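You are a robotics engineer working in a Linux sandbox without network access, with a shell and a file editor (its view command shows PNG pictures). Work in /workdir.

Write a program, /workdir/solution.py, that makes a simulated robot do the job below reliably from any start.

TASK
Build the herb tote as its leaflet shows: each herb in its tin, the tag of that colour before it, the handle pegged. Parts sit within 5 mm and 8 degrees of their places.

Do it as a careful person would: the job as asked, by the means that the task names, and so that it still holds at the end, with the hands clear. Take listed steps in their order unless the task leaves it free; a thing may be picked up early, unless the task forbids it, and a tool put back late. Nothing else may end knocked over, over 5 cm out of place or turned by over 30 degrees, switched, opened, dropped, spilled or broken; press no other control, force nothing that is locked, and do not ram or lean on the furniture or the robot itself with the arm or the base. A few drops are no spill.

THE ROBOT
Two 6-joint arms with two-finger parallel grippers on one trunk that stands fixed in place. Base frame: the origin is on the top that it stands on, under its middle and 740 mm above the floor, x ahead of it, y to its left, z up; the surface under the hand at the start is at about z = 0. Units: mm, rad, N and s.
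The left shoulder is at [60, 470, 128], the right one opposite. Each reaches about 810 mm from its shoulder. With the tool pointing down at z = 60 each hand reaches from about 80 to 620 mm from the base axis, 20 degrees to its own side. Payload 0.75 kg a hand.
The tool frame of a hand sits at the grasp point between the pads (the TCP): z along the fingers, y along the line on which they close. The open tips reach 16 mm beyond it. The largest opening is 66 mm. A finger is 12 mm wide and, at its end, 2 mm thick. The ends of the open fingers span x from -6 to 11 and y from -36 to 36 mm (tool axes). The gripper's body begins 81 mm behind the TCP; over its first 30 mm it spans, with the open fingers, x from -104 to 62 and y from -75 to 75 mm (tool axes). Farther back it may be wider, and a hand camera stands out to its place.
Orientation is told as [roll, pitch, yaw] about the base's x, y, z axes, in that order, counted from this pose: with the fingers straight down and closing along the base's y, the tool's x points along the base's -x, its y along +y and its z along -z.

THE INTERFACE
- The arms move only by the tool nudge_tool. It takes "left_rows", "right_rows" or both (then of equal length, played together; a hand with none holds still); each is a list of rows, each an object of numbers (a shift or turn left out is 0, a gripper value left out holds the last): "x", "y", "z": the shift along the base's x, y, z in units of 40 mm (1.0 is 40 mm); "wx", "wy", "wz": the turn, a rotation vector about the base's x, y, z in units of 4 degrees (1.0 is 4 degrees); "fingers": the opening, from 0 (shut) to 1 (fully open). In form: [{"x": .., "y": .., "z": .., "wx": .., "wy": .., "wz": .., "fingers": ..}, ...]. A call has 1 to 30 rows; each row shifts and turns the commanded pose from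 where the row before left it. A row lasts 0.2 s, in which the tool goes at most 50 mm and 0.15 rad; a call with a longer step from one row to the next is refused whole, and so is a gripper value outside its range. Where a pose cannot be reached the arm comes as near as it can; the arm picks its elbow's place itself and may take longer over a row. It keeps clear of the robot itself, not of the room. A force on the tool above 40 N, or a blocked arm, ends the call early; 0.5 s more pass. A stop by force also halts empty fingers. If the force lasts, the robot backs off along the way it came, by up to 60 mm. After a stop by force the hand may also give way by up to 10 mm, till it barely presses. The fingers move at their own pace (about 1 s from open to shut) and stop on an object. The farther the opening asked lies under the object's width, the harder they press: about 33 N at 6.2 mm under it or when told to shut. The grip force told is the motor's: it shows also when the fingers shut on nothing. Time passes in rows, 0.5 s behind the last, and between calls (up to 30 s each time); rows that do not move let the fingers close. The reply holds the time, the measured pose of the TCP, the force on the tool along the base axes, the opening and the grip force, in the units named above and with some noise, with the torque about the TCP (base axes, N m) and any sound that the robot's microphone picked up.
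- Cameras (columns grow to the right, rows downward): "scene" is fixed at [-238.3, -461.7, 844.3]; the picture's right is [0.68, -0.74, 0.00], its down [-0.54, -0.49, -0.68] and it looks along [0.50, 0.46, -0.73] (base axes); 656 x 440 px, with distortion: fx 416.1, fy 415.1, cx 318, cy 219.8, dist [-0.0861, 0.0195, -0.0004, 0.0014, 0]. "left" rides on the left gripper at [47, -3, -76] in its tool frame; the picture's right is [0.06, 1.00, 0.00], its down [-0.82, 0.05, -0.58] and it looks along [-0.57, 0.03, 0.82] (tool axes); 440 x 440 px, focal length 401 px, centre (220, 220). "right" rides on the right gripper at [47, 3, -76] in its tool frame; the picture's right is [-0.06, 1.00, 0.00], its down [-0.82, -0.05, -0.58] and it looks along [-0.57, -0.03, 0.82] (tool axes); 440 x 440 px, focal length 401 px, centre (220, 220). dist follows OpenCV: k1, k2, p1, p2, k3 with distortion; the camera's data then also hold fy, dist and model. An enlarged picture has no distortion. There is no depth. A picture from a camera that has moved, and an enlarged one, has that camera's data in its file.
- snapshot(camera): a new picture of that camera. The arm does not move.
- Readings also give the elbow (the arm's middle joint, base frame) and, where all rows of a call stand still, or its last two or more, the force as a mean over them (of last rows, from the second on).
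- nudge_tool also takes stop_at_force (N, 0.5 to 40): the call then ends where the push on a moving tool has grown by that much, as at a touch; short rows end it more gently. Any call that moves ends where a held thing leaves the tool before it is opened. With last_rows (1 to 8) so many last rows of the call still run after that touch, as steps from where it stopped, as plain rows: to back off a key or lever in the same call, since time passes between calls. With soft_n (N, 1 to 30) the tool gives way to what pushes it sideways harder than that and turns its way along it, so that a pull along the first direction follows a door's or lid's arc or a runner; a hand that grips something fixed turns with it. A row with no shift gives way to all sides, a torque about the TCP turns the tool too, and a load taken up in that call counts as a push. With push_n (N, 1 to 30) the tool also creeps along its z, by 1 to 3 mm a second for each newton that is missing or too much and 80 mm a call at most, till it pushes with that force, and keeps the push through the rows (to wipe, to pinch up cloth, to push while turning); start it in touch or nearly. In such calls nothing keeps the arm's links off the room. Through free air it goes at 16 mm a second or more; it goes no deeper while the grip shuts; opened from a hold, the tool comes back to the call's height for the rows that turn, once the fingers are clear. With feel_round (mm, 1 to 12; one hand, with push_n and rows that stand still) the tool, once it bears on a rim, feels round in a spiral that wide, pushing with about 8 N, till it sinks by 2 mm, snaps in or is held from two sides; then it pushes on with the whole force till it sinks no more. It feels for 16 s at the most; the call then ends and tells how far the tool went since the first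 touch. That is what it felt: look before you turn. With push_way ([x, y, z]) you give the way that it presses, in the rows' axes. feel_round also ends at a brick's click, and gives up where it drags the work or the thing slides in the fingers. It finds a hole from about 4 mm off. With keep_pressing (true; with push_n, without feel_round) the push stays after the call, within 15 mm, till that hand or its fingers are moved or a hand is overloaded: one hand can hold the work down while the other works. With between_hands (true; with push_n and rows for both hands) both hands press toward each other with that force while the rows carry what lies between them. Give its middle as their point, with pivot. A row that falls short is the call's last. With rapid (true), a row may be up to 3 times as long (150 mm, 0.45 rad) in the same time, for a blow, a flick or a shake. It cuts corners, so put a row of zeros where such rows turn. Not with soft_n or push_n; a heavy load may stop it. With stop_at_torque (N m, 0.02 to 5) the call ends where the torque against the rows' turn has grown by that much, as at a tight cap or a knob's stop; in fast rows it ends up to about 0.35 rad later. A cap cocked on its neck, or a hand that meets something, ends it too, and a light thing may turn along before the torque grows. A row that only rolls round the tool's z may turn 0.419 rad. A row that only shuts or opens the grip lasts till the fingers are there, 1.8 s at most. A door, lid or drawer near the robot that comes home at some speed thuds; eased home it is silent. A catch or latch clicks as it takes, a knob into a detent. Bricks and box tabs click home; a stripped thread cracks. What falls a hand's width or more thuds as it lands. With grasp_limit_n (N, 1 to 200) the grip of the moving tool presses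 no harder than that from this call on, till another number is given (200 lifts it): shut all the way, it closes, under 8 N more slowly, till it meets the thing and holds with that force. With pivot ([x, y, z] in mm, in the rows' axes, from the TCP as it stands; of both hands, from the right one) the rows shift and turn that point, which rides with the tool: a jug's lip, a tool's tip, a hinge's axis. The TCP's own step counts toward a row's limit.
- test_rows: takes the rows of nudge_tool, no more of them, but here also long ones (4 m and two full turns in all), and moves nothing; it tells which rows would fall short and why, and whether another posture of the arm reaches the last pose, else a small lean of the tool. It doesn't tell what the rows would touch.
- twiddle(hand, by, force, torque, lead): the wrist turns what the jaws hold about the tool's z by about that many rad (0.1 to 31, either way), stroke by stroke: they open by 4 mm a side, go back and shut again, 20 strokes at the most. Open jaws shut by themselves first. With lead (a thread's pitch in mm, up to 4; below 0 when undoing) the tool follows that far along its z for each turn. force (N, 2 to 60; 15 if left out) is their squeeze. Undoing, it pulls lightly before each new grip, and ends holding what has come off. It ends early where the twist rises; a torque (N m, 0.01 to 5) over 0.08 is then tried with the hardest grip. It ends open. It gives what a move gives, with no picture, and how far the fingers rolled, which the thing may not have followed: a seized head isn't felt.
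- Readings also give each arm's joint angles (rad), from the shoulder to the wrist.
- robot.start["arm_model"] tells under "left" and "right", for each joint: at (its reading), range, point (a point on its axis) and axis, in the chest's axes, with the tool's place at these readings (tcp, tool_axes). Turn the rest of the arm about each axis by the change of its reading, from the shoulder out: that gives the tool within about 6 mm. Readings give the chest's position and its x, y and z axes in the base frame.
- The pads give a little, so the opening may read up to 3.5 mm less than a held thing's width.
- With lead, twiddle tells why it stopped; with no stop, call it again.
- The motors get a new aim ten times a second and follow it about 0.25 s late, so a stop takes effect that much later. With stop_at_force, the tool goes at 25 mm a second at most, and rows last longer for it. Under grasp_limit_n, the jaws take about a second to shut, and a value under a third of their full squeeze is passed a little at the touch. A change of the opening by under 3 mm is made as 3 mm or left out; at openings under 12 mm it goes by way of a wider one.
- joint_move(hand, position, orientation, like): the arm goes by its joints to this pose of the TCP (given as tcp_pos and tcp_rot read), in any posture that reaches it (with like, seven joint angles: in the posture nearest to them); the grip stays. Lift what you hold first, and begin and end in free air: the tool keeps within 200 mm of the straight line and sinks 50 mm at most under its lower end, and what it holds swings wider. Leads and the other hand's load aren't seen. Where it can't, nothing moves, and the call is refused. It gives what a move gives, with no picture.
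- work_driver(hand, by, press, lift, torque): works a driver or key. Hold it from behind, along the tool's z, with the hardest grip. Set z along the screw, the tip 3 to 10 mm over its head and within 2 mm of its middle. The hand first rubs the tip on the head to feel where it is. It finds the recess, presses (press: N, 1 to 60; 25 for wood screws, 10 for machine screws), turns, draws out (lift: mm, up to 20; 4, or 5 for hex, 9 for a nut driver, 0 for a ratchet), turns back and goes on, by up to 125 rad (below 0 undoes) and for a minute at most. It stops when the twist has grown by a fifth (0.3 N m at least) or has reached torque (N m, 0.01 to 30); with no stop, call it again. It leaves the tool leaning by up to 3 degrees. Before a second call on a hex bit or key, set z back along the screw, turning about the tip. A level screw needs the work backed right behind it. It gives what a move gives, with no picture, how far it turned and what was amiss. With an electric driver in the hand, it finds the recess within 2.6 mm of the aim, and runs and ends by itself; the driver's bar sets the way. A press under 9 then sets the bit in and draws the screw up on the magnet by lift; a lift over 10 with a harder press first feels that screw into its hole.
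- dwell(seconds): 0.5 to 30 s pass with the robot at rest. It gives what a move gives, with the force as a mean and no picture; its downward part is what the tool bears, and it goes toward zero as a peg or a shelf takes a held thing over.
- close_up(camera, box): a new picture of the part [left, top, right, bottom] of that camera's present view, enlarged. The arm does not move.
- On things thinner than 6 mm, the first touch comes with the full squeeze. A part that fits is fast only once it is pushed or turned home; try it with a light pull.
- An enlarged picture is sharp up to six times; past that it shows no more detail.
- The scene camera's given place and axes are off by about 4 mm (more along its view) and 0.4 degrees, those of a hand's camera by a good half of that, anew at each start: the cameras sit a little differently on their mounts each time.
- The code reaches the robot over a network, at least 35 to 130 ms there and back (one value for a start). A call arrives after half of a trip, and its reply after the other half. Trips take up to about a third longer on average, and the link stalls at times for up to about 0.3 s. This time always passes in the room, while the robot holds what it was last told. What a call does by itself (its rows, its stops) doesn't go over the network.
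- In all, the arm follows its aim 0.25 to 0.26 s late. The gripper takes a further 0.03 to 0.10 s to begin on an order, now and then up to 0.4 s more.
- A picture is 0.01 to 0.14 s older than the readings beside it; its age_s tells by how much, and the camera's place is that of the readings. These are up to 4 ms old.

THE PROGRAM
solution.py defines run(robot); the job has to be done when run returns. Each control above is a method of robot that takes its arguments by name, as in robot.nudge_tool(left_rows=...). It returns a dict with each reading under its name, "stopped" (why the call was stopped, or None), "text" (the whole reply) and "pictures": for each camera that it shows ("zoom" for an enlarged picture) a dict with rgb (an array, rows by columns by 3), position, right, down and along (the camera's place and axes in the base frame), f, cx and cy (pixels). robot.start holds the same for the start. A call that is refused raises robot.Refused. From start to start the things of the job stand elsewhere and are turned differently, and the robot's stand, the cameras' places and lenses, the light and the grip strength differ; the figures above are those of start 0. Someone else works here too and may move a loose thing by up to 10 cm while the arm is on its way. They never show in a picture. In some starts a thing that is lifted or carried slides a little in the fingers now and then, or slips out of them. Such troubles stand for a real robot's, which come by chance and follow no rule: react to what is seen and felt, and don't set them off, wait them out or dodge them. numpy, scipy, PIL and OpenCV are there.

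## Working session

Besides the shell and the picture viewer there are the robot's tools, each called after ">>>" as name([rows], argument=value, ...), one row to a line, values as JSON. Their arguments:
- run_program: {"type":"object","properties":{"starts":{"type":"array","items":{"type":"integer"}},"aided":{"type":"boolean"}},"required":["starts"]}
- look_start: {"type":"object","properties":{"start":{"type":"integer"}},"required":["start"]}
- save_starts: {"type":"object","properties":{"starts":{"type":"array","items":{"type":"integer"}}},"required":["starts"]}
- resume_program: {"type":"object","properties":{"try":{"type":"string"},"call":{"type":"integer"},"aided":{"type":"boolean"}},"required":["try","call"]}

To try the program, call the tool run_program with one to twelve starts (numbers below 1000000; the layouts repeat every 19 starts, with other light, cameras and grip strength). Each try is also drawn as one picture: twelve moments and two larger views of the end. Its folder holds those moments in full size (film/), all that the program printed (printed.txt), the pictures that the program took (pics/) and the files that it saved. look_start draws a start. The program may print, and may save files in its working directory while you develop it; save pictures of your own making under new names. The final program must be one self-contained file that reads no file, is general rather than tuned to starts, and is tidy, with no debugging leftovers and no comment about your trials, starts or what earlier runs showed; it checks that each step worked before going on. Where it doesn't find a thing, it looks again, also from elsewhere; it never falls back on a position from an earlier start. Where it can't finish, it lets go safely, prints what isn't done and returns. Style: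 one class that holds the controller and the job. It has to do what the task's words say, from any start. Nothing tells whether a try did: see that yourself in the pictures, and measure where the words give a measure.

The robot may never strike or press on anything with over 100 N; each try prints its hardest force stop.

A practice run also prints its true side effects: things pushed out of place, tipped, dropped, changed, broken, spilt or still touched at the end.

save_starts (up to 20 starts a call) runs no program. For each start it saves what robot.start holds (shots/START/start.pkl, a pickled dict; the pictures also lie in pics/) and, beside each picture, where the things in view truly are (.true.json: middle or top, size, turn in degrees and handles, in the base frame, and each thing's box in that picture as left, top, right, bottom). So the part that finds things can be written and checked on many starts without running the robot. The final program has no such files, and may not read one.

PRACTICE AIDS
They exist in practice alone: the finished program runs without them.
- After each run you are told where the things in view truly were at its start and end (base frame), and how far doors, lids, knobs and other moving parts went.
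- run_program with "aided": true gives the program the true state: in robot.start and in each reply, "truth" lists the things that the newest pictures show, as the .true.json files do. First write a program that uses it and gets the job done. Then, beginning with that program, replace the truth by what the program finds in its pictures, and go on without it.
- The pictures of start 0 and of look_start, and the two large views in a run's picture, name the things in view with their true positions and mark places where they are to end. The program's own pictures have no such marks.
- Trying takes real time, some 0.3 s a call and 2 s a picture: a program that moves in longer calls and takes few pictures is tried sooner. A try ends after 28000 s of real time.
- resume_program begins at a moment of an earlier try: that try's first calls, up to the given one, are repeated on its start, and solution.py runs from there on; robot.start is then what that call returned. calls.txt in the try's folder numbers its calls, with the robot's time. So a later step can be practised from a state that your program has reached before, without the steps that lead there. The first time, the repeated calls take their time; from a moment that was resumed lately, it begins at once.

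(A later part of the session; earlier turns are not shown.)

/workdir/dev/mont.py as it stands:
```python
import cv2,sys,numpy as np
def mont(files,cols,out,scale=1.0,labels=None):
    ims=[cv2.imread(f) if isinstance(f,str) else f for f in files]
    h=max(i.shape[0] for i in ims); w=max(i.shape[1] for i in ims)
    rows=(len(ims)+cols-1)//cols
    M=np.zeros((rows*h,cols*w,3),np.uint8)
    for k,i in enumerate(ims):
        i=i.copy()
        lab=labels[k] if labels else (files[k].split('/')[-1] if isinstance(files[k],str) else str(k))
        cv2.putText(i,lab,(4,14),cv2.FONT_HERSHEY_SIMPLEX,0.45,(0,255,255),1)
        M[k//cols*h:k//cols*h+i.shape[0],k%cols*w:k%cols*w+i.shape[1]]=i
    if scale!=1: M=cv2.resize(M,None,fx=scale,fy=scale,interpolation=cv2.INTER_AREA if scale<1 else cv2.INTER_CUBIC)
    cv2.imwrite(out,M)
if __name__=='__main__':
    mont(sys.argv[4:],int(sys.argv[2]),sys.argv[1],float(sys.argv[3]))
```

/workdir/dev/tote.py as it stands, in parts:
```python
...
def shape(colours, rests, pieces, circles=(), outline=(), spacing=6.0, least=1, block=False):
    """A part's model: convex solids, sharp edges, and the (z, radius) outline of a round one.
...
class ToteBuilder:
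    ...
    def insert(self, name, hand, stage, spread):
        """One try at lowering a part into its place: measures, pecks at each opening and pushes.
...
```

>>> run_program(starts=[137,145,146,147,148,149,150,151,152,154,155,156])

```text
start 137: the program ran to its end; ended at 4241 s after 2164 calls; force stops 0; side effects: none; picture: runs/038_start137/film.png
truly, at the start (base frame, mm): pine tote floor middle [275.0, 57.0, 18.0], turned -84.0 degrees; four-hole tin holder middle [276.0, 425.0, 8.0], turned -90.0 degrees; green end board middle [458.0, 488.0, 115.0], turned -92.0 degrees; pine slat middle [395.0, 87.0, 22.0], turned -98.0 degrees; pink herb tag middle [288.0, 381.0, 15.0], turned -136.0 degrees; green end board middle [457.0, 423.0, 115.0], turned -92.0 degrees; pine slat middle [435.0, 81.0, 22.0], turned -98.0 degrees; chive plug middle [452.0, -319.0, 74.0], turned -93.0 degrees; basil plug middle [379.0, -396.0, 63.0], turned 125.0 degrees; blue herb tin middle [121.0, 27.0, 40.0], turned -95.0 degrees; tote handle middle [471.0, 21.0, 26.0], turned 87.0 degrees; blue herb tag middle [605.0, 435.0, 9.0], turned -121.0 degrees; red wooden peg middle [545.0, 536.0, 20.0], turned -160.0 degrees; purple sage plug middle [335.0, -161.0, 66.0], turned -176.0 degrees; red wooden peg middle [193.0, 282.0, 20.0], turned 23.0 degrees; yellow herb tin middle [86.0, -152.0, 40.0], turned -25.0 degrees
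truly, at the end (base frame, mm): pine tote floor middle [275.0, 56.0, 18.0], turned -84.0 degrees; four-hole tin holder middle [274.0, 55.0, 22.0], turned -84.0 degrees; green end board middle [259.0, 207.0, 124.0], turned -84.0 degrees; pine slat middle [317.0, 60.0, 73.0], turned -84.0 degrees; pink herb tag middle [230.0, 83.0, 89.0], turned -84.0 degrees; green end board middle [291.0, -94.0, 124.0], turned -84.0 degrees; pine slat middle [233.0, 51.0, 73.0], turned 96.0 degrees; chive plug middle [278.0, 23.0, 92.0], turned -160.0 degrees; basil plug middle [265.0, 152.0, 81.0], turned -139.0 degrees; blue herb tin middle [265.0, 151.0, 54.0], turned 152.0 degrees; tote handle middle [276.0, 55.0, 207.0], turned 96.0 degrees; blue herb tag middle [222.0, 146.0, 89.0], turned -84.0 degrees; red wooden peg middle [294.0, -111.0, 212.0], turned 172.0 degrees; purple sage plug middle [273.0, 87.0, 84.0], turned 162.0 degrees; red wooden peg middle [259.0, 221.0, 212.0], turned 87.0 degrees; yellow herb tin middle [277.0, 24.0, 54.0], turned 102.0 degrees
The tote is built.

start 145: the program ran to its end; ended at 4106 s after 2134 calls; force stops 0; side effects: none; picture: runs/038_start145/film.png
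truly, at the start (base frame, mm): pine tote floor middle [206.0, 26.0, 18.0], turned 124.0 degrees; four-hole tin holder middle [109.0, 280.0, 8.0], turned -170.0 degrees; green end board middle [462.0, 397.0, 115.0], turned -89.0 degrees; pine slat middle [390.0, -11.0, 22.0], turned -89.0 degrees; pink herb tag middle [223.0, 420.0, 9.0], turned -10.0 degrees; green end board middle [464.0, 332.0, 115.0], turned -89.0 degrees; pine slat middle [430.0, -11.0, 22.0], turned -89.0 degrees; chive plug middle [478.0, -333.0, 74.0], turned -168.0 degrees; basil plug middle [376.0, -328.0, 63.0], turned -57.0 degrees; blue herb tin middle [288.0, -331.0, 40.0], turned 86.0 degrees; tote handle middle [470.0, -10.0, 26.0], turned -89.0 degrees; blue herb tag middle [430.0, 481.0, 9.0], turned 119.0 degrees; red wooden peg middle [274.0, 482.0, 20.0], turned -131.0 degrees; purple sage plug middle [414.0, -238.0, 66.0], turned -100.0 degrees; red wooden peg middle [578.0, 263.0, 20.0], turned -9.0 degrees; yellow herb tin middle [310.0, -226.0, 40.0], turned 100.0 degrees
truly, at the end (base frame, mm): pine tote floor middle [208.0, 24.0, 18.0], turned 124.0 degrees; four-hole tin holder middle [208.0, 24.0, 22.0], turned 124.0 degrees; green end board middle [293.0, -101.0, 124.0], turned -56.0 degrees; pine slat middle [243.0, 48.0, 73.0], turned -56.0 degrees; green end board middle [122.0, 149.0, 124.0], turned 124.0 degrees; pine slat middle [173.0, 0.0, 73.0], turned -56.0 degrees; chive plug middle [226.0, -4.0, 92.0], turned 118.0 degrees; basil plug middle [153.0, 101.0, 81.0], turned 85.0 degrees; blue herb tin middle [153.0, 102.0, 54.0], turned -105.0 degrees; tote handle middle [206.0, 25.0, 207.0], turned -56.0 degrees; blue herb tag middle [119.0, 79.0,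 89.0], turned -55.0 degrees; purple sage plug middle [190.0, 48.0, 84.0], turned -154.0 degrees; red wooden peg middle [300.0, -113.0, 212.0], turned 19.0 degrees; yellow herb tin middle [226.0, -3.0, 54.0], turned -102.0 degrees; pink herb tin middle [189.0, 49.0, 54.0], turned 155.0 degrees; yellow herb tag middle [191.0, -26.0, 89.0], turned -55.0 degrees
Setback with board 2: it slipped out of the fingers.
Setback with yellow tin: it slipped out of the fingers.
The tote is built.

start 146: the program ran to its end; ended at 4028 s after 2125 calls; force stops 0; side effects: none; picture: runs/038_start146/film.png
truly, at the start (base frame, mm): pine tote floor middle [190.0, -7.0, 18.0], turned 89.0 degrees; four-hole tin holder middle [268.0, 328.0, 8.0], turned -89.0 degrees; green end board middle [494.0, 433.0, 115.0], turned -86.0 degrees; pine slat middle [402.0, 21.0, 22.0], turned -90.0 degrees; pink herb tag middle [166.0, 359.0, 9.0], turned 86.0 degrees; green end board middle [498.0, 368.0, 115.0], turned -86.0 degrees; pine slat middle [442.0, 21.0, 22.0], turned -90.0 degrees; chive plug middle [474.0, -441.0, 74.0], turned -74.0 degrees; basil plug middle [324.0, -489.0, 63.0], turned 52.0 degrees; blue herb tin middle [444.0, -256.0, 40.0], turned 89.0 degrees; tote handle middle [482.0, 21.0, 26.0], turned -90.0 degrees; blue herb tag middle [344.0, 518.0, 9.0], turned -51.0 degrees; red wooden peg middle [341.0, 94.0, 20.0], turned 7.0 degrees; purple sage plug middle [321.0, 14.0, 66.0], turned -127.0 degrees; red wooden peg middle [413.0, 496.0, 20.0], turned -163.0 degrees; yellow herb tin middle [522.0, -345.0, 40.0], turned 178.0 degrees
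truly, at the end (base frame, mm): pine tote floor middle [191.0, -4.0, 18.0], turned 89.0 degrees; four-hole tin holder middle [190.0, -5.0, 22.0], turned -91.0 degrees; green end board middle [189.0, -154.0, 124.0], turned -91.0 degrees; pine slat middle [234.0, -5.0, 73.0], turned -91.0 degrees; pink herb tag middle [148.0, 28.0, 89.0], turned -91.0 degrees; green end board middle [193.0, 147.0, 124.0], turned -91.0 degrees; pine slat middle [149.0, -3.0, 73.0], turned -91.0 degrees; chive plug middle [192.0, -38.0, 92.0], turned 41.0 degrees; basil plug middle [189.0, 89.0, 81.0], turned -60.0 degrees; blue herb tin middle [190.0, 90.0, 54.0], turned -152.0 degrees; tote handle middle [191.0, -5.0, 207.0], turned -91.0 degrees; blue herb tag middle [149.0, 93.0, 89.0], turned -91.0 degrees; red wooden peg middle [189.0, -171.0, 212.0], turned 12.0 degrees; purple sage plug middle [190.0, 27.0, 84.0], turned -86.0 degrees; red wooden peg middle [195.0, 162.0, 212.0], turned -165.0 degrees; yellow herb tin middle [191.0, -37.0, 54.0], turned -169.0 degrees
Setback with holder: it has moved.
The tote is built.

start 147: the program ran to its end; ended at 4006 s after 1992 calls; force stops 0; side effects: none; picture: runs/038_start147/film.png
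truly, at the start (base frame, mm): pine tote floor middle [279.0, 101.0, 18.0], turned -90.0 degrees; four-hole tin holder middle [269.0, 435.0, 8.0], turned -90.0 degrees; green end board middle [468.0, 508.0, 115.0], turned -93.0 degrees; pine slat middle [407.0, 94.0, 22.0], turned -98.0 degrees; pink herb tag middle [322.0, 325.0, 15.0], turned 89.0 degrees; green end board middle [464.0, 444.0, 115.0], turned -93.0 degrees; pine slat middle [447.0, 88.0, 22.0], turned -98.0 degrees; chive plug middle [79.0, -183.0, 74.0], turned -3.0 degrees; basil plug middle [396.0, -288.0, 63.0], turned -136.0 degrees; blue herb tin middle [526.0, -252.0, 40.0], turned 59.0 degrees; tote handle middle [486.0, 83.0, 26.0], turned -98.0 degrees; blue herb tag middle [206.0, 535.0, 10.0], turned -22.0 degrees; red wooden peg middle [473.0, 543.0, 24.0], turned -129.0 degrees; purple sage plug middle [488.0, -152.0, 66.0], turned 63.0 degrees; red wooden peg middle [478.0, 576.0, 20.0], turned 168.0 degrees; yellow herb tin middle [328.0, -144.0, 40.0], turned 2.0 degrees
truly, at the end (base frame, mm): pine tote floor middle [279.0, 104.0, 18.0], turned -90.0 degrees; four-hole tin holder middle [279.0, 103.0, 22.0], turned -90.0 degrees; green end board middle [279.0, 255.0, 124.0], turned -90.0 degrees; pine slat middle [321.0, 103.0, 73.0], turned 90.0 degrees; pink herb tag middle [235.0, 135.0, 89.0], turned -90.0 degrees; green end board middle [278.0, -48.0, 124.0], turned -90.0 degrees; pine slat middle [237.0, 103.0, 73.0], turned 90.0 degrees; chive plug middle [278.0, 69.0, 92.0], turned -151.0 degrees; basil plug middle [277.0, 199.0, 81.0], turned -61.0 degrees; blue herb tin middle [278.0, 198.0, 54.0], turned 15.0 degrees; tote handle middle [279.0, 103.0, 207.0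], turned -90.0 degrees; blue herb tag middle [237.0, 200.0, 89.0], turned -90.0 degrees; red wooden peg middle [278.0, -65.0, 212.0], turned 7.0 degrees; yellow herb tag middle [235.0, 72.0, 89.0], turned -90.0 degrees; white herb tin middle [279.0, 7.0, 54.0], turned 13.0 degrees; parsley plug middle [279.0, 9.0, 77.0], turned -25.0 degrees
Setback with pink tin: it has moved.
The tote is built.

start 148: the program ran to its end; ended at 3818 s after 2018 calls; force stops 0; side effects: none; picture: runs/038_start148/film.png
truly, at the start (base frame, mm): pine tote floor middle [234.0, 50.0, 18.0], turned -90.0 degrees; four-hole tin holder middle [71.0, 223.0, 8.0], turned -118.0 degrees; green end board middle [406.0, 433.0, 115.0], turned -87.0 degrees; pine slat middle [372.0, 38.0, 22.0], turned -92.0 degrees; pink herb tag middle [333.0, 524.0, 9.0], turned -120.0 degrees; green end board middle [410.0, 368.0, 115.0], turned -87.0 degrees; pine slat middle [412.0, 36.0, 22.0], turned -92.0 degrees; chive plug middle [387.0, -213.0, 74.0], turned -148.0 degrees; basil plug middle [395.0, -334.0, 63.0], turned -109.0 degrees; blue herb tin middle [296.0, -439.0, 40.0], turned 11.0 degrees; tote handle middle [455.0, -36.0, 26.0], turned -88.0 degrees; blue herb tag middle [275.0, 382.0, 21.0], turned -132.0 degrees; red wooden peg middle [535.0, 350.0, 20.0], turned -18.0 degrees; purple sage plug middle [143.0, -115.0, 66.0], turned 83.0 degrees; red wooden peg middle [201.0, 287.0, 20.0], turned -143.0 degrees; yellow herb tin middle [32.0, -149.0, 40.0], turned 92.0 degrees
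truly, at the end (base frame, mm): pine tote floor middle [234.0, 51.0, 18.0], turned -90.0 degrees; four-hole tin holder middle [235.0, 51.0, 22.0], turned -90.0 degrees; green end board middle [235.0, -100.0, 124.0], turned -90.0 degrees; pine slat middle [277.0, 52.0, 73.0], turned -90.0 degrees; pink herb tag middle [192.0, 84.0, 89.0], turned -90.0 degrees; green end board middle [234.0, 203.0, 124.0], turned -90.0 degrees; pine slat middle [192.0, 52.0, 73.0], turned -90.0 degrees; chive plug middle [236.0, 19.0, 92.0], turned 152.0 degrees; basil plug middle [236.0, 148.0, 81.0], turned -115.0 degrees; blue herb tin middle [236.0, 147.0, 54.0], turned 161.0 degrees; tote handle middle [235.0, 51.0, 207.0], turned -90.0 degrees; blue herb tag middle [192.0, 147.0, 89.0], turned -90.0 degrees; red wooden peg middle [236.0, -116.0, 212.0], turned 169.0 degrees; purple sage plug middle [237.0, 82.0, 84.0], turned -152.0 degrees; red wooden peg middle [234.0, 219.0, 212.0], turned -78.0 degrees; yellow herb tin middle [235.0, 20.0, 54.0], turned 107.0 degrees
Setback with pink tin: it has moved.
The tote is built.

start 149: the program ran to its end; ended at 4280 s after 2109 calls; force stops 0; side effects: none; picture: runs/038_start149/film.png
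truly, at the start (base frame, mm): pine tote floor middle [284.0, 200.0, 18.0], turned -90.0 degrees; four-hole tin holder middle [206.0, 558.0, 8.0], turned 102.0 degrees; green end board middle [469.0, 610.0, 115.0], turned -90.0 degrees; pine slat middle [399.0, 200.0, 22.0], turned -90.0 degrees; pink herb tag middle [285.0, 421.0, 9.0], turned 23.0 degrees; green end board middle [469.0, 545.0, 115.0], turned -90.0 degrees; pine slat middle [439.0, 200.0, 22.0], turned -90.0 degrees; chive plug middle [435.0, -237.0, 74.0], turned -166.0 degrees; basil plug middle [542.0, -270.0, 63.0], turned 135.0 degrees; blue herb tin middle [262.0, -38.0, 40.0], turned -149.0 degrees; tote handle middle [479.0, 200.0, 26.0], turned -90.0 degrees; blue herb tag middle [199.0, 231.0, 9.0], turned -128.0 degrees; red wooden peg middle [571.0, 420.0, 20.0], turned 121.0 degrees; purple sage plug middle [150.0, 180.0, 66.0], turned 173.0 degrees; red wooden peg middle [623.0, 401.0, 20.0], turned -74.0 degrees; yellow herb tin middle [511.0, -162.0, 40.0], turned 98.0 degrees
truly, at the end (base frame, mm): pine tote floor middle [283.0, 201.0, 18.0], turned -90.0 degrees; four-hole tin holder middle [282.0, 202.0, 22.0], turned 90.0 degrees; green end board middle [283.0, 50.0, 124.0], turned -90.0 degrees; pine slat middle [325.0, 201.0, 73.0], turned -90.0 degrees; pink herb tag middle [239.0, 232.0, 89.0], turned -90.0 degrees; green end board middle [282.0, 352.0, 124.0], turned -90.0 degrees; pine slat middle [240.0, 201.0, 73.0], turned 90.0 degrees; chive plug middle [281.0, 170.0, 92.0], turned -93.0 degrees; basil plug middle [281.0, 298.0, 81.0], turned 106.0 degrees; blue herb tin middle [282.0, 298.0, 54.0], turned -43.0 degrees; tote handle middle [282.0, 201.0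, 207.0], turned -90.0 degrees; blue herb tag middle [239.0, 296.0, 89.0], turned -90.0 degrees; red wooden peg middle [281.0, 367.0, 212.0], turned 122.0 degrees; purple sage plug middle [280.0, 233.0, 84.0], turned -145.0 degrees; red wooden peg middle [283.0, 34.0, 212.0], turned -87.0 degrees; yellow herb tin middle [282.0, 171.0, 54.0], turned 172.0 degrees
The tote is built.

start 150: the program ran to its end; ended at 4265 s after 2178 calls; force stops 0; side effects: none; picture: runs/038_start150/film.png
truly, at the start (base frame, mm): pine tote floor middle [297.0, 15.0, 18.0], turned -93.0 degrees; four-hole tin holder middle [272.0, 338.0, 8.0], turned -88.0 degrees; green end board middle [469.0, 410.0, 115.0], turned -90.0 degrees; pine slat middle [404.0, -9.0, 22.0], turned -90.0 degrees; green end board middle [469.0, 345.0, 115.0], turned -90.0 degrees; pine slat middle [444.0, -9.0, 22.0], turned -90.0 degrees; chive plug middle [120.0, -218.0, 74.0], turned 29.0 degrees; basil plug middle [301.0, -416.0, 63.0], turned -115.0 degrees; blue herb tin middle [380.0, -382.0, 40.0], turned 5.0 degrees; tote handle middle [484.0, -8.0, 26.0], turned -90.0 degrees; blue herb tag middle [165.0, 158.0, 9.0], turned 73.0 degrees; red wooden peg middle [437.0, 205.0, 20.0], turned -117.0 degrees; purple sage plug middle [278.0, -217.0, 66.0], turned -141.0 degrees; red wooden peg middle [354.0, 501.0, 20.0], turned -25.0 degrees; yellow herb tin middle [137.0, -315.0, 40.0], turned 39.0 degrees; pink herb tin middle [462.0, -341.0, 40.0], turned 89.0 degrees
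truly, at the end (base frame, mm): pine tote floor middle [297.0, 15.0, 18.0], turned -93.0 degrees; four-hole tin holder middle [297.0, 14.0, 22.0], turned -94.0 degrees; green end board middle [288.0, -136.0, 124.0], turned -93.0 degrees; pine slat middle [340.0, 12.0, 73.0], turned -94.0 degrees; pink herb tag middle [256.0, 48.0, 89.0], turned -94.0 degrees; green end board middle [307.0, 166.0, 124.0], turned -93.0 degrees; pine slat middle [255.0, 17.0, 73.0], turned -94.0 degrees; chive plug middle [294.0, -18.0, 92.0], turned 55.0 degrees; basil plug middle [306.0, 110.0, 81.0], turned 24.0 degrees; blue herb tin middle [304.0, 110.0, 54.0], turned -90.0 degrees; tote handle middle [297.0, 16.0, 207.0], turned -94.0 degrees; blue herb tag middle [261.0, 113.0, 89.0], turned -94.0 degrees; red wooden peg middle [308.0, 182.0, 212.0], turned -120.0 degrees; purple sage plug middle [299.0, 47.0, 84.0], turned 130.0 degrees; red wooden peg middle [286.0, -151.0, 212.0], turned -56.0 degrees; yellow herb tin middle [296.0, -17.0, 54.0], turned -95.0 degrees
The tote is built.

start 151: the program ran to its end; ended at 4197 s after 2153 calls; force stops 0; side effects: none; picture: runs/038_start151/film.png
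truly, at the start (base frame, mm): pine tote floor middle [196.0, 10.0, 18.0], turned -82.0 degrees; four-hole tin holder middle [243.0, 370.0, 8.0], turned -80.0 degrees; green end board middle [469.0, 410.0, 115.0], turned -90.0 degrees; pine slat middle [395.0, -17.0, 22.0], turned -88.0 degrees; pink herb tag middle [315.0, 435.0, 8.0], turned -57.0 degrees; green end board middle [469.0, 345.0, 115.0], turned -90.0 degrees; pine slat middle [435.0, -16.0, 22.0], turned -88.0 degrees; chive plug middle [503.0, -317.0, 74.0], turned 81.0 degrees; basil plug middle [406.0, -505.0, 63.0], turned -133.0 degrees; blue herb tin middle [323.0, -361.0, 40.0], turned 127.0 degrees; tote handle middle [475.0, -15.0, 26.0], turned -88.0 degrees; blue herb tag middle [439.0, 508.0, 9.0], turned -8.0 degrees; red wooden peg middle [344.0, 101.0, 20.0], turned 31.0 degrees; purple sage plug middle [407.0, -290.0, 66.0], turned 77.0 degrees; red wooden peg middle [561.0, 258.0, 20.0], turned 87.0 degrees; yellow herb tin middle [251.0, -233.0, 40.0], turned -10.0 degrees
truly, at the end (base frame, mm): pine tote floor middle [196.0, 10.0, 18.0], turned -82.0 degrees; four-hole tin holder middle [195.0, 10.0, 22.0], turned -82.0 degrees; green end board middle [218.0, -139.0, 124.0], turned -82.0 degrees; pine slat middle [238.0, 16.0, 73.0], turned -82.0 degrees; pink herb tag middle [149.0, 34.0, 89.0], turned -82.0 degrees; green end board middle [174.0, 160.0, 124.0], turned -82.0 degrees; pine slat middle [154.0, 4.0, 73.0], turned -82.0 degrees; chive plug middle [200.0, -25.0, 92.0], turned 123.0 degrees; basil plug middle [180.0, 107.0, 81.0], turned 79.0 degrees; blue herb tin middle [181.0, 106.0, 54.0], turned -71.0 degrees; tote handle middle [196.0, 9.0, 207.0],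 turned -81.0 degrees; blue herb tag middle [140.0, 99.0, 89.0], turned -82.0 degrees; red wooden peg middle [221.0, -156.0, 212.0], turned 23.0 degrees; purple sage plug middle [192.0, 39.0, 84.0], turned 128.0 degrees; red wooden peg middle [171.0, 174.0, 212.0], turned 95.0 degrees; yellow herb tin middle [200.0, -23.0, 54.0], turned 150.0 degrees
The tote is built.

start 152: the program ran to its end; ended at 4108 s after 2133 calls; force stops 0; side effects: none; picture: runs/038_start152/film.png
truly, at the start (base frame, mm): pine tote floor middle [254.0, 60.0, 18.0], turned -92.0 degrees; four-hole tin holder middle [219.0, 385.0, 8.0], turned -90.0 degrees; green end board middle [443.0, 460.0, 115.0], turned -83.0 degrees; pine slat middle [372.0, 6.0, 22.0], turned -92.0 degrees; pink herb tag middle [344.0, 569.0, 9.0], turned 72.0 degrees; green end board middle [451.0, 395.0, 115.0], turned -83.0 degrees; pine slat middle [412.0, 5.0, 22.0], turned -92.0 degrees; chive plug middle [403.0, -223.0, 74.0], turned -104.0 degrees; basil plug middle [281.0, -380.0, 63.0], turned 11.0 degrees; blue herb tin middle [371.0, -388.0, 40.0], turned -127.0 degrees; tote handle middle [452.0, 3.0, 26.0], turned -92.0 degrees; blue herb tag middle [273.0, 345.0, 15.0], turned 94.0 degrees; red wooden peg middle [554.0, 412.0, 20.0], turned 171.0 degrees; purple sage plug middle [321.0, -272.0, 66.0], turned -7.0 degrees; yellow herb tin middle [601.0, -251.0, 40.0], turned -100.0 degrees; pink herb tin middle [139.0, -169.0, 40.0], turned 171.0 degrees
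truly, at the end (base frame, mm): pine tote floor middle [254.0, 62.0, 18.0], turned -92.0 degrees; four-hole tin holder middle [253.0, 61.0, 22.0], turned -92.0 degrees; green end board middle [249.0, -89.0, 124.0], turned -92.0 degrees; pine slat middle [297.0, 61.0, 73.0], turned -92.0 degrees; pink herb tag middle [212.0, 96.0, 89.0], turned -92.0 degrees; green end board middle [261.0, 213.0, 124.0], turned -92.0 degrees; pine slat middle [212.0, 64.0, 73.0], turned -92.0 degrees; chive plug middle [252.0, 30.0, 92.0], turned -179.0 degrees; basil plug middle [256.0, 159.0, 81.0], turned -81.0 degrees; blue herb tin middle [257.0, 158.0, 54.0], turned 127.0 degrees; tote handle middle [255.0, 62.0, 207.0], turned -93.0 degrees; blue herb tag middle [216.0, 160.0, 89.0], turned -92.0 degrees; red wooden peg middle [263.0, 228.0, 212.0], turned 166.0 degrees; purple sage plug middle [255.0, 95.0, 84.0], turned -79.0 degrees; red wooden peg middle [248.0, -105.0, 212.0], turned 97.0 degrees; yellow herb tin middle [252.0, 29.0, 54.0], turned -120.0 degrees
Setback with board 2: it slipped out of the fingers.
Setback with pink tin: it slipped out of the fingers.
The tote is built.

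start 154: the program ran to its end; ended at 4365 s after 2326 calls; force stops 0; side effects: none; picture: runs/038_start154/film.png
truly, at the start (base frame, mm): pine tote floor middle [284.0, 0.0, 18.0], turned -90.0 degrees; four-hole tin holder middle [183.0, 273.0, 8.0], turned -180.0 degrees; green end board middle [469.0, 410.0, 115.0], turned -90.0 degrees; pine slat middle [397.0, -18.0, 22.0], turned -88.0 degrees; pink herb tag middle [583.0, 461.0, 9.0], turned -97.0 degrees; green end board middle [469.0, 345.0, 115.0], turned -90.0 degrees; pine slat middle [437.0, -17.0, 22.0], turned -88.0 degrees; chive plug middle [521.0, -257.0, 74.0], turned 26.0 degrees; basil plug middle [399.0, -301.0, 63.0], turned 112.0 degrees; blue herb tin middle [255.0, -416.0, 40.0], turned -52.0 degrees; tote handle middle [477.0, -16.0, 26.0], turned -88.0 degrees; blue herb tag middle [232.0, 388.0, 9.0], turned -51.0 degrees; red wooden peg middle [490.0, 203.0, 20.0], turned 35.0 degrees; purple sage plug middle [82.0, -110.0, 66.0], turned -125.0 degrees; red wooden peg middle [360.0, 142.0, 20.0], turned 36.0 degrees; yellow herb tin middle [137.0, 64.0, 40.0], turned 42.0 degrees
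truly, at the end (base frame, mm): pine tote floor middle [284.0, 0.0, 18.0], turned -90.0 degrees; four-hole tin holder middle [284.0, -1.0, 22.0], turned -90.0 degrees; green end board middle [284.0, -151.0, 124.0], turned -90.0 degrees; pine slat middle [327.0, 0.0, 73.0], turned -90.0 degrees; pink herb tag middle [242.0, 32.0, 89.0], turned -90.0 degrees; green end board middle [285.0, 152.0, 124.0], turned -90.0 degrees; pine slat middle [242.0, 0.0, 73.0], turned 90.0 degrees; chive plug middle [283.0, -33.0, 92.0], turned -61.0 degrees; basil plug middle [284.0, 96.0, 81.0], turned 162.0 degrees; blue herb tin middle [285.0, 95.0, 54.0], turned -157.0 degrees; tote handle middle [284.0, -1.0, 207.0], turned -90.0 degrees; blue herb tag middle [242.0, 97.0, 89.0], turned -90.0 degrees; red wooden peg middle [284.0, 166.0, 212.0], turned -74.0 degrees; purple sage plug middle [284.0, 32.0, 84.0], turned 29.0 degrees; red wooden peg middle [285.0, -168.0, 212.0], turned 118.0 degrees; yellow herb tin middle [283.0, -32.0, 54.0], turned 41.0 degrees
Setback with peg 1: its head would meet the board.
Setback with peg 1: its head would meet the board.
The tote is built.

start 155: the program ran to its end; ended at 4163 s after 2177 calls; force stops 0; side effects: none; picture: runs/038_start155/film.png
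truly, at the start (base frame, mm): pine tote floor middle [233.0, 4.0, 18.0], turned 65.0 degrees; four-hole tin holder middle [248.0, 367.0, 8.0], turned 89.0 degrees; green end board middle [468.0, 402.0, 115.0], turned -92.0 degrees; pine slat middle [404.0, 3.0, 22.0], turned -92.0 degrees; pink herb tag middle [300.0, 200.0, 8.0], turned -175.0 degrees; green end board middle [466.0, 337.0, 115.0], turned -92.0 degrees; pine slat middle [444.0, 2.0, 22.0], turned -92.0 degrees; chive plug middle [538.0, -368.0, 74.0], turned 31.0 degrees; basil plug middle [192.0, -357.0, 63.0], turned 90.0 degrees; blue herb tin middle [385.0, -231.0, 40.0], turned 151.0 degrees; tote handle middle [484.0, 1.0, 26.0], turned -92.0 degrees; blue herb tag middle [165.0, 291.0, 9.0], turned -10.0 degrees; red wooden peg middle [679.0, 323.0, 20.0], turned -57.0 degrees; purple sage plug middle [520.0, -273.0, 66.0], turned -87.0 degrees; red wooden peg middle [668.0, 260.0, 20.0], turned 108.0 degrees; yellow herb tin middle [315.0, -497.0, 40.0], turned -106.0 degrees
truly, at the end (base frame, mm): pine tote floor middle [237.0, 2.0, 18.0], turned 66.0 degrees; four-hole tin holder middle [237.0, 1.0, 22.0], turned 66.0 degrees; green end board middle [175.0, -136.0, 124.0], turned -114.0 degrees; pine slat middle [276.0, -15.0, 73.0], turned -114.0 degrees; pink herb tag middle [211.0, 48.0, 89.0], turned -114.0 degrees; green end board middle [299.0, 140.0, 124.0], turned -114.0 degrees; pine slat middle [198.0, 20.0, 73.0], turned -114.0 degrees; chive plug middle [224.0, -29.0, 92.0], turned -128.0 degrees; basil plug middle [274.0, 87.0, 81.0], turned -99.0 degrees; blue herb tin middle [276.0, 88.0, 54.0], turned -129.0 degrees; tote handle middle [237.0, 2.0, 207.0], turned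 -115.0 degrees; blue herb tag middle [237.0, 108.0, 89.0], turned -114.0 degrees; red wooden peg middle [168.0, -150.0, 212.0], turned -111.0 degrees; purple sage plug middle [249.0, 28.0, 84.0], turned 38.0 degrees; red wooden peg middle [307.0, 154.0, 212.0], turned 53.0 degrees; yellow herb tin middle [224.0, -28.0, 54.0], turned 50.0 degrees
The tote is built.

start 156: the program ran to its end; ended at 4218 s after 2169 calls; force stops 0; side effects: none; picture: runs/038_start156/film.png
truly, at the start (base frame, mm): pine tote floor middle [275.0, 57.0, 18.0], turned -84.0 degrees; four-hole tin holder middle [277.0, 425.0, 8.0], turned -90.0 degrees; green end board middle [459.0, 488.0, 115.0], turned -92.0 degrees; pine slat middle [395.0, 86.0, 22.0], turned -98.0 degrees; pink herb tag middle [288.0, 380.0, 15.0], turned -136.0 degrees; green end board middle [457.0, 423.0, 115.0], turned -92.0 degrees; pine slat middle [435.0, 81.0, 22.0], turned -98.0 degrees; basil plug middle [379.0, -396.0, 63.0], turned 125.0 degrees; blue herb tin middle [121.0, 27.0, 40.0], turned -95.0 degrees; tote handle middle [472.0, 21.0, 26.0], turned 87.0 degrees; blue herb tag middle [605.0, 435.0, 9.0], turned -121.0 degrees; red wooden peg middle [546.0, 535.0, 20.0], turned -160.0 degrees; purple sage plug middle [335.0, -161.0, 66.0], turned -176.0 degrees; yellow herb tin middle [86.0, -152.0, 40.0], turned -25.0 degrees; pink herb tin middle [282.0, -425.0, 40.0], turned -86.0 degrees; yellow herb tag middle [196.0, 451.0, 9.0], turned 10.0 degrees
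truly, at the end (base frame, mm): pine tote floor middle [276.0, 57.0, 18.0], turned -84.0 degrees; four-hole tin holder middle [276.0, 56.0, 22.0], turned -84.0 degrees; green end board middle [260.0, 207.0, 124.0], turned -84.0 degrees; pine slat middle [318.0, 62.0, 73.0], turned 96.0 degrees; pink herb tag middle [230.0, 85.0, 89.0], turned -84.0 degrees; green end board middle [291.0, -94.0, 124.0], turned -84.0 degrees; pine slat middle [234.0, 53.0, 73.0], turned 96.0 degrees; chive plug middle [277.0, 25.0, 92.0], turned -136.0 degrees; basil plug middle [266.0, 150.0, 81.0], turned -134.0 degrees; blue herb tin middle [267.0, 151.0, 54.0], turned 14.0 degrees; tote handle middle [275.0, 56.0, 207.0], turned 96.0 degrees; blue herb tag middle [224.0, 148.0, 89.0], turned -84.0 degrees; red wooden peg middle [291.0, -110.0, 212.0], turned 44.0 degrees; purple sage plug middle [273.0, 87.0, 84.0], turned 81.0 degrees; red wooden peg middle [257.0, 222.0, 212.0], turned 84.0 degrees; yellow herb tin middle [279.0, 25.0, 54.0], turned 101.0 degrees
Setback with blue tin: it has moved.
Setback with handle: it did not come to rest in its place.
The tote is built.
```

```bash
cd /workdir; cmp solution.py dev/final_037.py && echo same; wc -l solution.py; ls runs | tail -15; ls runs/038_start145 | head; ls runs/038_start145/film | head -20
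```

```text
same
2605 solution.py
036_start142
036_start143
036_start144
038_start137
038_start145
038_start146
038_start147
038_start148
038_start149
038_start150
038_start151
038_start152
038_start154
038_start155
038_start156
calls.txt
film
film.png
pics
printed.txt
solution.py
00_0s.png
01_86s.png
02_150s.png
03_359s.png
04_694s.png
05_1061s.png
06_1313s.png
07_1797s.png
08_2466s.png
09_3207s.png
10_3557s.png
11_4106s.png
```

View /workdir/runs/038_start145/film.png

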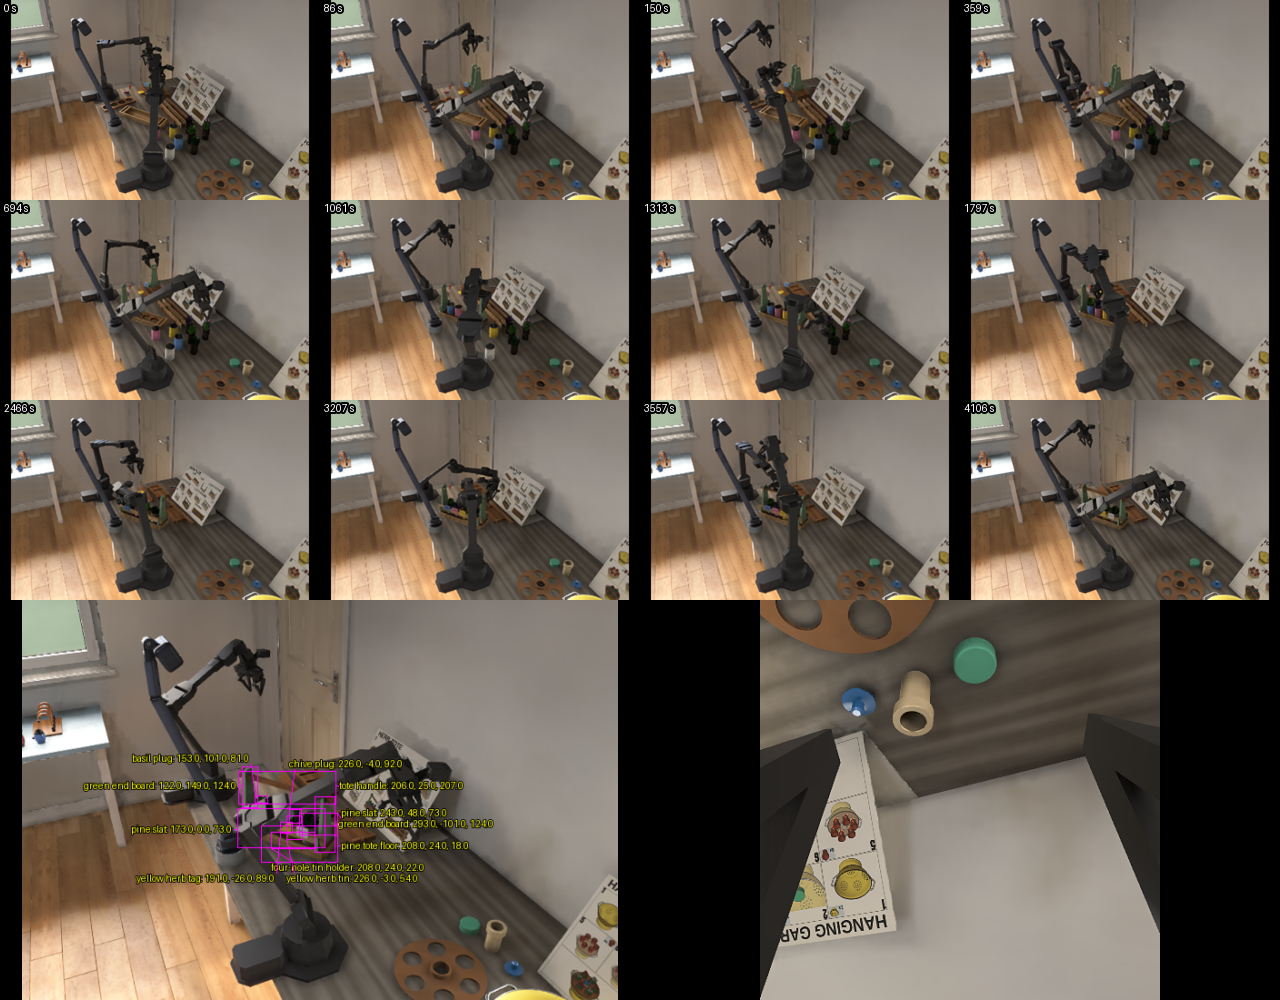

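```bash
cd /workdir; for d in runs/038_start*; do echo "== $d"; cat $d/printed.txt | head -12; done
```

```text
== runs/038_start137
The tote is built.
== runs/038_start145
Setback with board 2: it slipped out of the fingers.
Setback with yellow tin: it slipped out of the fingers.
The tote is built.
== runs/038_start146
Setback with holder: it has moved.
The tote is built.
== runs/038_start147
Setback with pink tin: it has moved.
The tote is built.
== runs/038_start148
Setback with pink tin: it has moved.
The tote is built.
== runs/038_start149
The tote is built.
== runs/038_start150
The tote is built.
== runs/038_start151
The tote is built.
== runs/038_start152
Setback with board 2: it slipped out of the fingers.
Setback with pink tin: it slipped out of the fingers.
The tote is built.
== runs/038_start154
Setback with peg 1: its head would meet the board.
Setback with peg 1: its head would meet the board.
The tote is built.
== runs/038_start155
The tote is built.
== runs/038_start156
Setback with blue tin: it has moved.
Setback with handle: it did not come to rest in its place.
The tote is built.
```

```bash
cd /workdir; cat dev/pic.py; ls runs/038_start145/pics | grep png | tail -20; grep -n "def " solution.py | sed -n 1,200p | tail -60
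```

```text
import sys,glob,os
sys.path.insert(0,'/workdir/dev')
from mont import mont
# pic.py RUN FROM TO cols scale : pictures between my call numbers
run,a,b=sys.argv[1],int(sys.argv[2]),int(sys.argv[3])
p=sorted(glob.glob(f'/workdir/runs/{run}/pics/*zoom.png'),key=lambda f:int(os.path.basename(f).split('_')[0]))
c=[int(l.split()[0]) for l in open(f'/workdir/runs/{run}/calls.txt') if 'close_up' in l]
pairs=[(n,f) for n,f in zip(c[-len(p):],p) if a<=n<=b]
import cv2
ims=[cv2.imread(f) for _,f in pairs]; ims=[i[:, (i.shape[1]-440)//2:][:, :440] if i.shape[0]==440 else i for i in ims]
mont(ims,int(sys.argv[4]),'/workdir/view/a.png',float(sys.argv[5]),[str(n) for n,_ in pairs]); print(len(pairs))
936_zoom.png
937_zoom.png
939_zoom.png
940_zoom.png
941_zoom.png
942_zoom.png
945_zoom.png
947_zoom.png
957_zoom.png
960_zoom.png
973_zoom.png
974_zoom.png
977_zoom.png
981_zoom.png
984_zoom.png
986_zoom.png
987_zoom.png
990_zoom.png
992_zoom.png
995_zoom.png
1709:    def best_few(self, costs, count):
1714:    def plan(self, name, goal):
1753:    def next_leg(self, name):
1765:    def pair_up(self, names):
1774:    def holder_of(self, name):
1777:    def present_grasp(self, hand):
1784:    def glance(self, points):
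1788:    def visit(self, hand, q, points):
1795:    def free_hands(self, spot):
1798:    def surroundings(self, name, spots):
1803:    def insight(self, view, names, worlds, spots):
1813:    def observe(self, names, spots, error, loose=0 * Z):
1819:        def doubt(known):
1822:        def gain(view):
1849:    def tote_edges(self):
1858:    def tracked(self, name, leeway=1.0):
1882:    def note(self, frames):
1895:    def colour_cover(self, names, moves, views):
1905:    def drifts(self, names, plane, spread, views):
1920:    def follow_tote(self, views):
1922:        def trial(move):
1936:    def rivals(self, body, foremost):
1949:    def measure(self, names, views):
1954:        def merit(body):
1959:        def refitted(name, frame, leeway):
1993:    def colour_shares(self, name, views):
2005:    def colour_fits(self, name, views):
2009:    def look_round(self, centre, radius, count):
2027:    def find(self, name, views, centre=None, radius=0, anyhow=False):
2040:    def middle(self, name):
2043:    def lowest(self, name):
2046:    def key_spots(self, name):
2049:    def tell_way_up(self, name, views):
2060:    def confirm(self, name, anyhow=False):
2073:    def review(self, centre, views):
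2080:    def lose(self, name):
2085:    def last_spot(self, name):
2090:    def locate(self, name):
2107:    def approach(self, hand, tool):
2112:    def advance(self, hand, goal, way):
2120:    def grasp(self, name, hand, grasp):
2125:        def tool_at(back):
2160:    def let_go(self, hand, strained=True):
2172:    def check_hold(self, hand):
2180:    def inspect(self, hand):
2192:    def pick(self, name, hand, grasp):
2197:    def hand_over(self, name, taker, grasp, frame):
2206:    def carry(self, name, chain):
2218:    def best_placing(self, name, hand, goal):
2224:    def set_down(self, name, chain):
2238:    def set_aside(self, name):
2245:    def fetch(self, name):
2254:    def put(self, name, hand):
2286:    def line_up(self, name, hand, spots, error, loose=0 * Z):
2288:        def offset():
2302:    def insert(self, name, hand, stage, spread):
2310:        def tool_at(distance, aside=0 * Z, turn=0.0):
2313:        def shifts():
2317:        def sideways():
2320:        def heights():
```

```bash
cd /workdir; sed -n 2440,2605p solution.py
```

```text
        return HEAD_GAP + min(extras, default=0)

    def is_threaded(self):
        ends = apply(inverse(self.seat("handle")) @ self.where("handle"), PEG_HOLES)
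        return (np.abs(ends) < (195, 5, 6)).all()

    def shuffle(self, hand):
        """Works the threaded handle to and fro in ever shorter strokes, to centre it and leave the boards upright."""
        def tool_at(shift):
            return self.seat("handle") @ pose((shift, 0, 1.25)) @ inverse(self.held[hand].grip)

        for _ in range(3):
            self.measure(["handle", *BOARDS, "floor"], self.observe(["handle", *BOARDS], self.key_spots("handle"), 0.5))
            if abs(self.handle_shift()) < 1.2 and self.peg_room() > 1.7 and max(map(abs, map(self.lean, BOARDS))) < 3.5:
                break
            for shift in STROKES:
                self.glide(hand, tool_at(shift), 8, learn=0)
            self.settle(hand, tool_at(0), apply(self.held[hand].grip, PEG_HOLES), 1.0, 3)

    def even_out(self):
        """Takes hold of the threaded handle to centre it."""
        self.align("handle")
        strokes = Record(moves=pose(np.outer((-10, 10, 0), self.where("handle")[:3, 0])), cost=0)
        chain = self.plan("handle", Record(seats=self.where("handle")[None], costs=np.zeros(1), ways=[strokes]))
        require(chain.cost < np.inf, "no way to hold it was found")
        hand, grasp = chain.steps[0]
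        self.held[hand] = self.grasp("handle", hand, grasp)
        self.shuffle(hand)
        self.let_go(hand, False)
        for peg in set(PEGS).intersection(self.built):
            self.parts[peg].pose = self.seat(peg)

    # ---------------------------------------------------------------- the job

    def take_stock(self):
        """Calibrates on the leaflet, then finds the parts and what else stands on the table."""
        self.rise()
        leaflet = self.leaflet_pictures()
        if not self.calibrate(leaflet):
            leaflet += self.leaflet_pictures()
            require(self.calibrate(leaflet), "the leaflet was not found")
        views = self.table_pictures()
        self.learn_light(leaflet, views)
        if not self.find("floor", views):
            views += self.table_pictures(40)
            require(self.find("floor", views), "the tote's floor was not found")
        self.level(views)
        for again in (False, True):
            if again and not set(PLACES) <= set(self.parts):
                views += self.table_pictures(40)
            for name in [name for name in SEARCH_ORDER if name not in self.parts]:
                carried = {"stand": "board", "rack": "slat"}.get(name)
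                spots = [self.middle(other) for other in self.parts if kind_of(other) == carried]
                self.find(name, views, np.mean(spots, 0) if spots else None, 50, again and name in PLACES)
        self.room = OUTSKIRTS + [self.leaflet, self.wall]
        self.room += self.strangers(views)

    def align(self, name):
        """Of the poses in which a part looks the same, takes the one that is nearest to its seat."""
        frames = self.where(name) @ PLACES[name].turns
        self.note({name: frames[np.linalg.norm(step_between(frames, self.seat(name))[:, 3:], axis=1).argmin()]})

    def misfit(self, name):
        """How far a part is from its place: the shift of its middle, and its turn."""
        self.align(name)
        model, away = self.parts[name].shape, inverse(self.seat(name)) @ self.where(name)
        turn = np.arccos(min(1, away[2, 2])) if len(model.outline) else np.linalg.norm(spin_of(away[:3, :3]))
        return np.linalg.norm(apply(away, model.middle) - model.middle), turn

    def fits(self, name, within=3.8):
        shift, turn = self.misfit(name)
        return shift < within and turn < 0.1 and (name != "handle" or self.peg_room() > 0.6)

    def is_home(self, name):
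        names = [name, *PLACES[name].base]
        views = self.observe(names[name in HERBS:], self.key_spots(name), 0.5)
        if name in HERBS:
            seen = self.measure(names[1:] + ["floor"], views)
            return names[1] in seen and self.fits(name) and self.colour_fits(name, views)
        return self.measure(names + ["floor"], views).get(name, 0) > SURE and self.fits(name)

    def in_the_way(self, name):
        """The loose tags and pegs that lie on a part or where it belongs."""
        corners = self.parts[name].shape.corners
        outline = convex(box(*np.c_[corners.min(0), corners.max(0)]))
        world = gather([(None, frame, outline) for frame in (self.where(name), self.seat(name))])
        return [other for other in TAGS + PEGS if other in self.parts and other not in self.built + [name]
                and gaps(world, apply(self.where(other), self.parts[other].shape.dots), 0) < 1]

    def clear_away(self, name):
        self.locate(name)
        self.set_aside(name)

    def install(self, name):
        """One try at getting a part into its place, from wherever it is."""
        if "place was lost" in self.troubles.pop(name, ""):
            self.locate("floor")
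        if not self.holder_of(name):
            self.locate(name)
            for other in self.in_the_way(name) if name not in TAGS + PEGS else ():
                self.attempt(self.clear_away, other)
                self.empty_hands()
        if self.holder_of(name) or not self.fits(name, 2.8 if name in TAGS else 3.8):
            if name == "handle" and not self.holder_of(name) and self.is_threaded():
                self.even_out()
            else:
                self.put(name, self.fetch(name))
        self.built.append(name)
        require(self.stays(name), "it did not come to rest in its place")

    def stays(self, name):
        """Looks whether a part that counts as built is in its place. If not, it no longer counts."""
        if not self.is_home(name):
            self.built.remove(name)
        return name in self.built

    def attempt(self, action, name):
        """Tells whether an action on a part went through, and reports the trouble if not."""
        try:
            action(name)
            return True
        except self.mishaps as trouble:
            self.troubles[name] = str(trouble)
            print(f"Setback with {name}: {trouble}.")
            return False

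    def empty_hands(self):
        """Sets down what the hands hold: on a free patch or, failing that, right where they are."""
        for hand in HANDS:
            if hand in self.held and not self.attempt(self.set_aside, self.held[hand].name):
                for holder in list(self.held):
                    self.advance(holder, pose(-400 * Z) @ self.tool(holder), -Z)
                    self.let_go(holder)

    def do_step(self, names):
        """Installs the parts of one step of the leaflet, giving each several turns. Tells whether all are in."""
        for name in names * 5:
            if name not in self.built and set(PLACES[name].base) <= {"floor", *self.built}:
                if name == PEGS[0] and PEGS[1] not in self.built and set(PEGS) <= set(self.parts):
                    self.pair_up(PEGS)
                if not self.attempt(self.install, name) and (self.holder_of(name) or name not in self.parts):
                    self.attempt(self.install, name)
                self.empty_hands()
                if name in PEGS and not self.stays("handle"):
                    self.troubles["handle"] = "it has shifted"
        return all(name in self.built for name in names)

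    def build(self):
        """Follows the leaflet, checks the parts that a later step may have knocked off, and tells what is not done."""
        try:
            self.take_stock()
            if all(self.do_step(names) for names in STEPS):
                self.do_step([name for name in TAGS + PEGS if not self.stays(name)])
            for hand in HANDS:
                self.rest(hand)
        except self.mishaps as trouble:
            print(f"The work was stopped: {trouble}.")
        missing = [name for name in PLACES if name not in self.built]
        for name in missing:
            print(f"Not in its place: {name} ({self.troubles.get(name, 'an earlier step is not done')}).")
        if not missing:
            print("The tote is built.")


def run(robot):
    ToteBuilder(robot).build()
```

```bash
cd /workdir; tail -25 runs/038_start145/calls.txt | cut -c1-150; cat dev/mont.py
```

```text
2110 4037.5 s close_up
2111 4044.1 s nudge_tool
2112 4046.9 s nudge_tool
2113 4047.7 s close_up
2114 4054.5 s nudge_tool
2115 4056.2 s nudge_tool
2116 4056.3 s close_up
2117 4062.4 s nudge_tool
2118 4062.4 s close_up
2119 4066.0 s nudge_tool
2120 4066.1 s close_up
2121 4066.6 s close_up
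2122 4071.7 s nudge_tool
2123 4071.8 s close_up
2124 4078.0 s nudge_tool
2125 4078.1 s close_up
2126 4080.1 s close_up
2127 4080.1 s close_up
2128 4086.9 s nudge_tool
2129 4089.5 s nudge_tool
2130 4089.6 s close_up
2131 4096.8 s nudge_tool
2132 4098.2 s nudge_tool
2133 4104.8 s nudge_tool
2134 4105.9 s nudge_tool
import cv2,sys,numpy as np
def mont(files,cols,out,scale=1.0,labels=None):
    ims=[cv2.imread(f) if isinstance(f,str) else f for f in files]
    h=max(i.shape[0] for i in ims); w=max(i.shape[1] for i in ims)
    rows=(len(ims)+cols-1)//cols
    M=np.zeros((rows*h,cols*w,3),np.uint8)
    for k,i in enumerate(ims):
        i=i.copy()
        lab=labels[k] if labels else (files[k].split('/')[-1] if isinstance(files[k],str) else str(k))
        cv2.putText(i,lab,(4,14),cv2.FONT_HERSHEY_SIMPLEX,0.45,(0,255,255),1)
        M[k//cols*h:k//cols*h+i.shape[0],k%cols*w:k%cols*w+i.shape[1]]=i
    if scale!=1: M=cv2.resize(M,None,fx=scale,fy=scale,interpolation=cv2.INTER_AREA if scale<1 else cv2.INTER_CUBIC)
    cv2.imwrite(out,M)
if __name__=='__main__':
    mont(sys.argv[4:],int(sys.argv[2]),sys.argv[1],float(sys.argv[3]))
```

```bash
cd /workdir; cat > dev/endpics.py <<'EOF'
import sys,glob,os,cv2
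sys.path.insert(0,'/workdir/dev')
from mont import mont
runs=sys.argv[3:]; n=int(sys.argv[1])
ims=[];labs=[]
for run in runs:
    p=sorted(glob.glob(f'/workdir/runs/{run}/pics/*zoom.png'),key=lambda f:int(os.path.basename(f).split('_')[0]))
    for f in p[-n:]:
        i=cv2.imread(f); i=i[:, max(0,(i.shape[1]-440)//2):][:440, :440]
        ims.append(i); labs.append(run[-3:]+' '+os.path.basename(f).split('_')[0])
mont(ims,n,'/workdir/view/a.png',float(sys.argv[2]),labs)
EOF
python3 dev/endpics.py 7 0.62 038_start137 038_start145 038_start146 038_start147 038_start148 038_start149; cp view/a.png view/e1.png;  python3 dev/endpics.py 7 0.62 038_start150 038_start151 038_start152 038_start154 038_start155 038_start156; cp view/a.png view/e2.png
```

```text
(no output)
```

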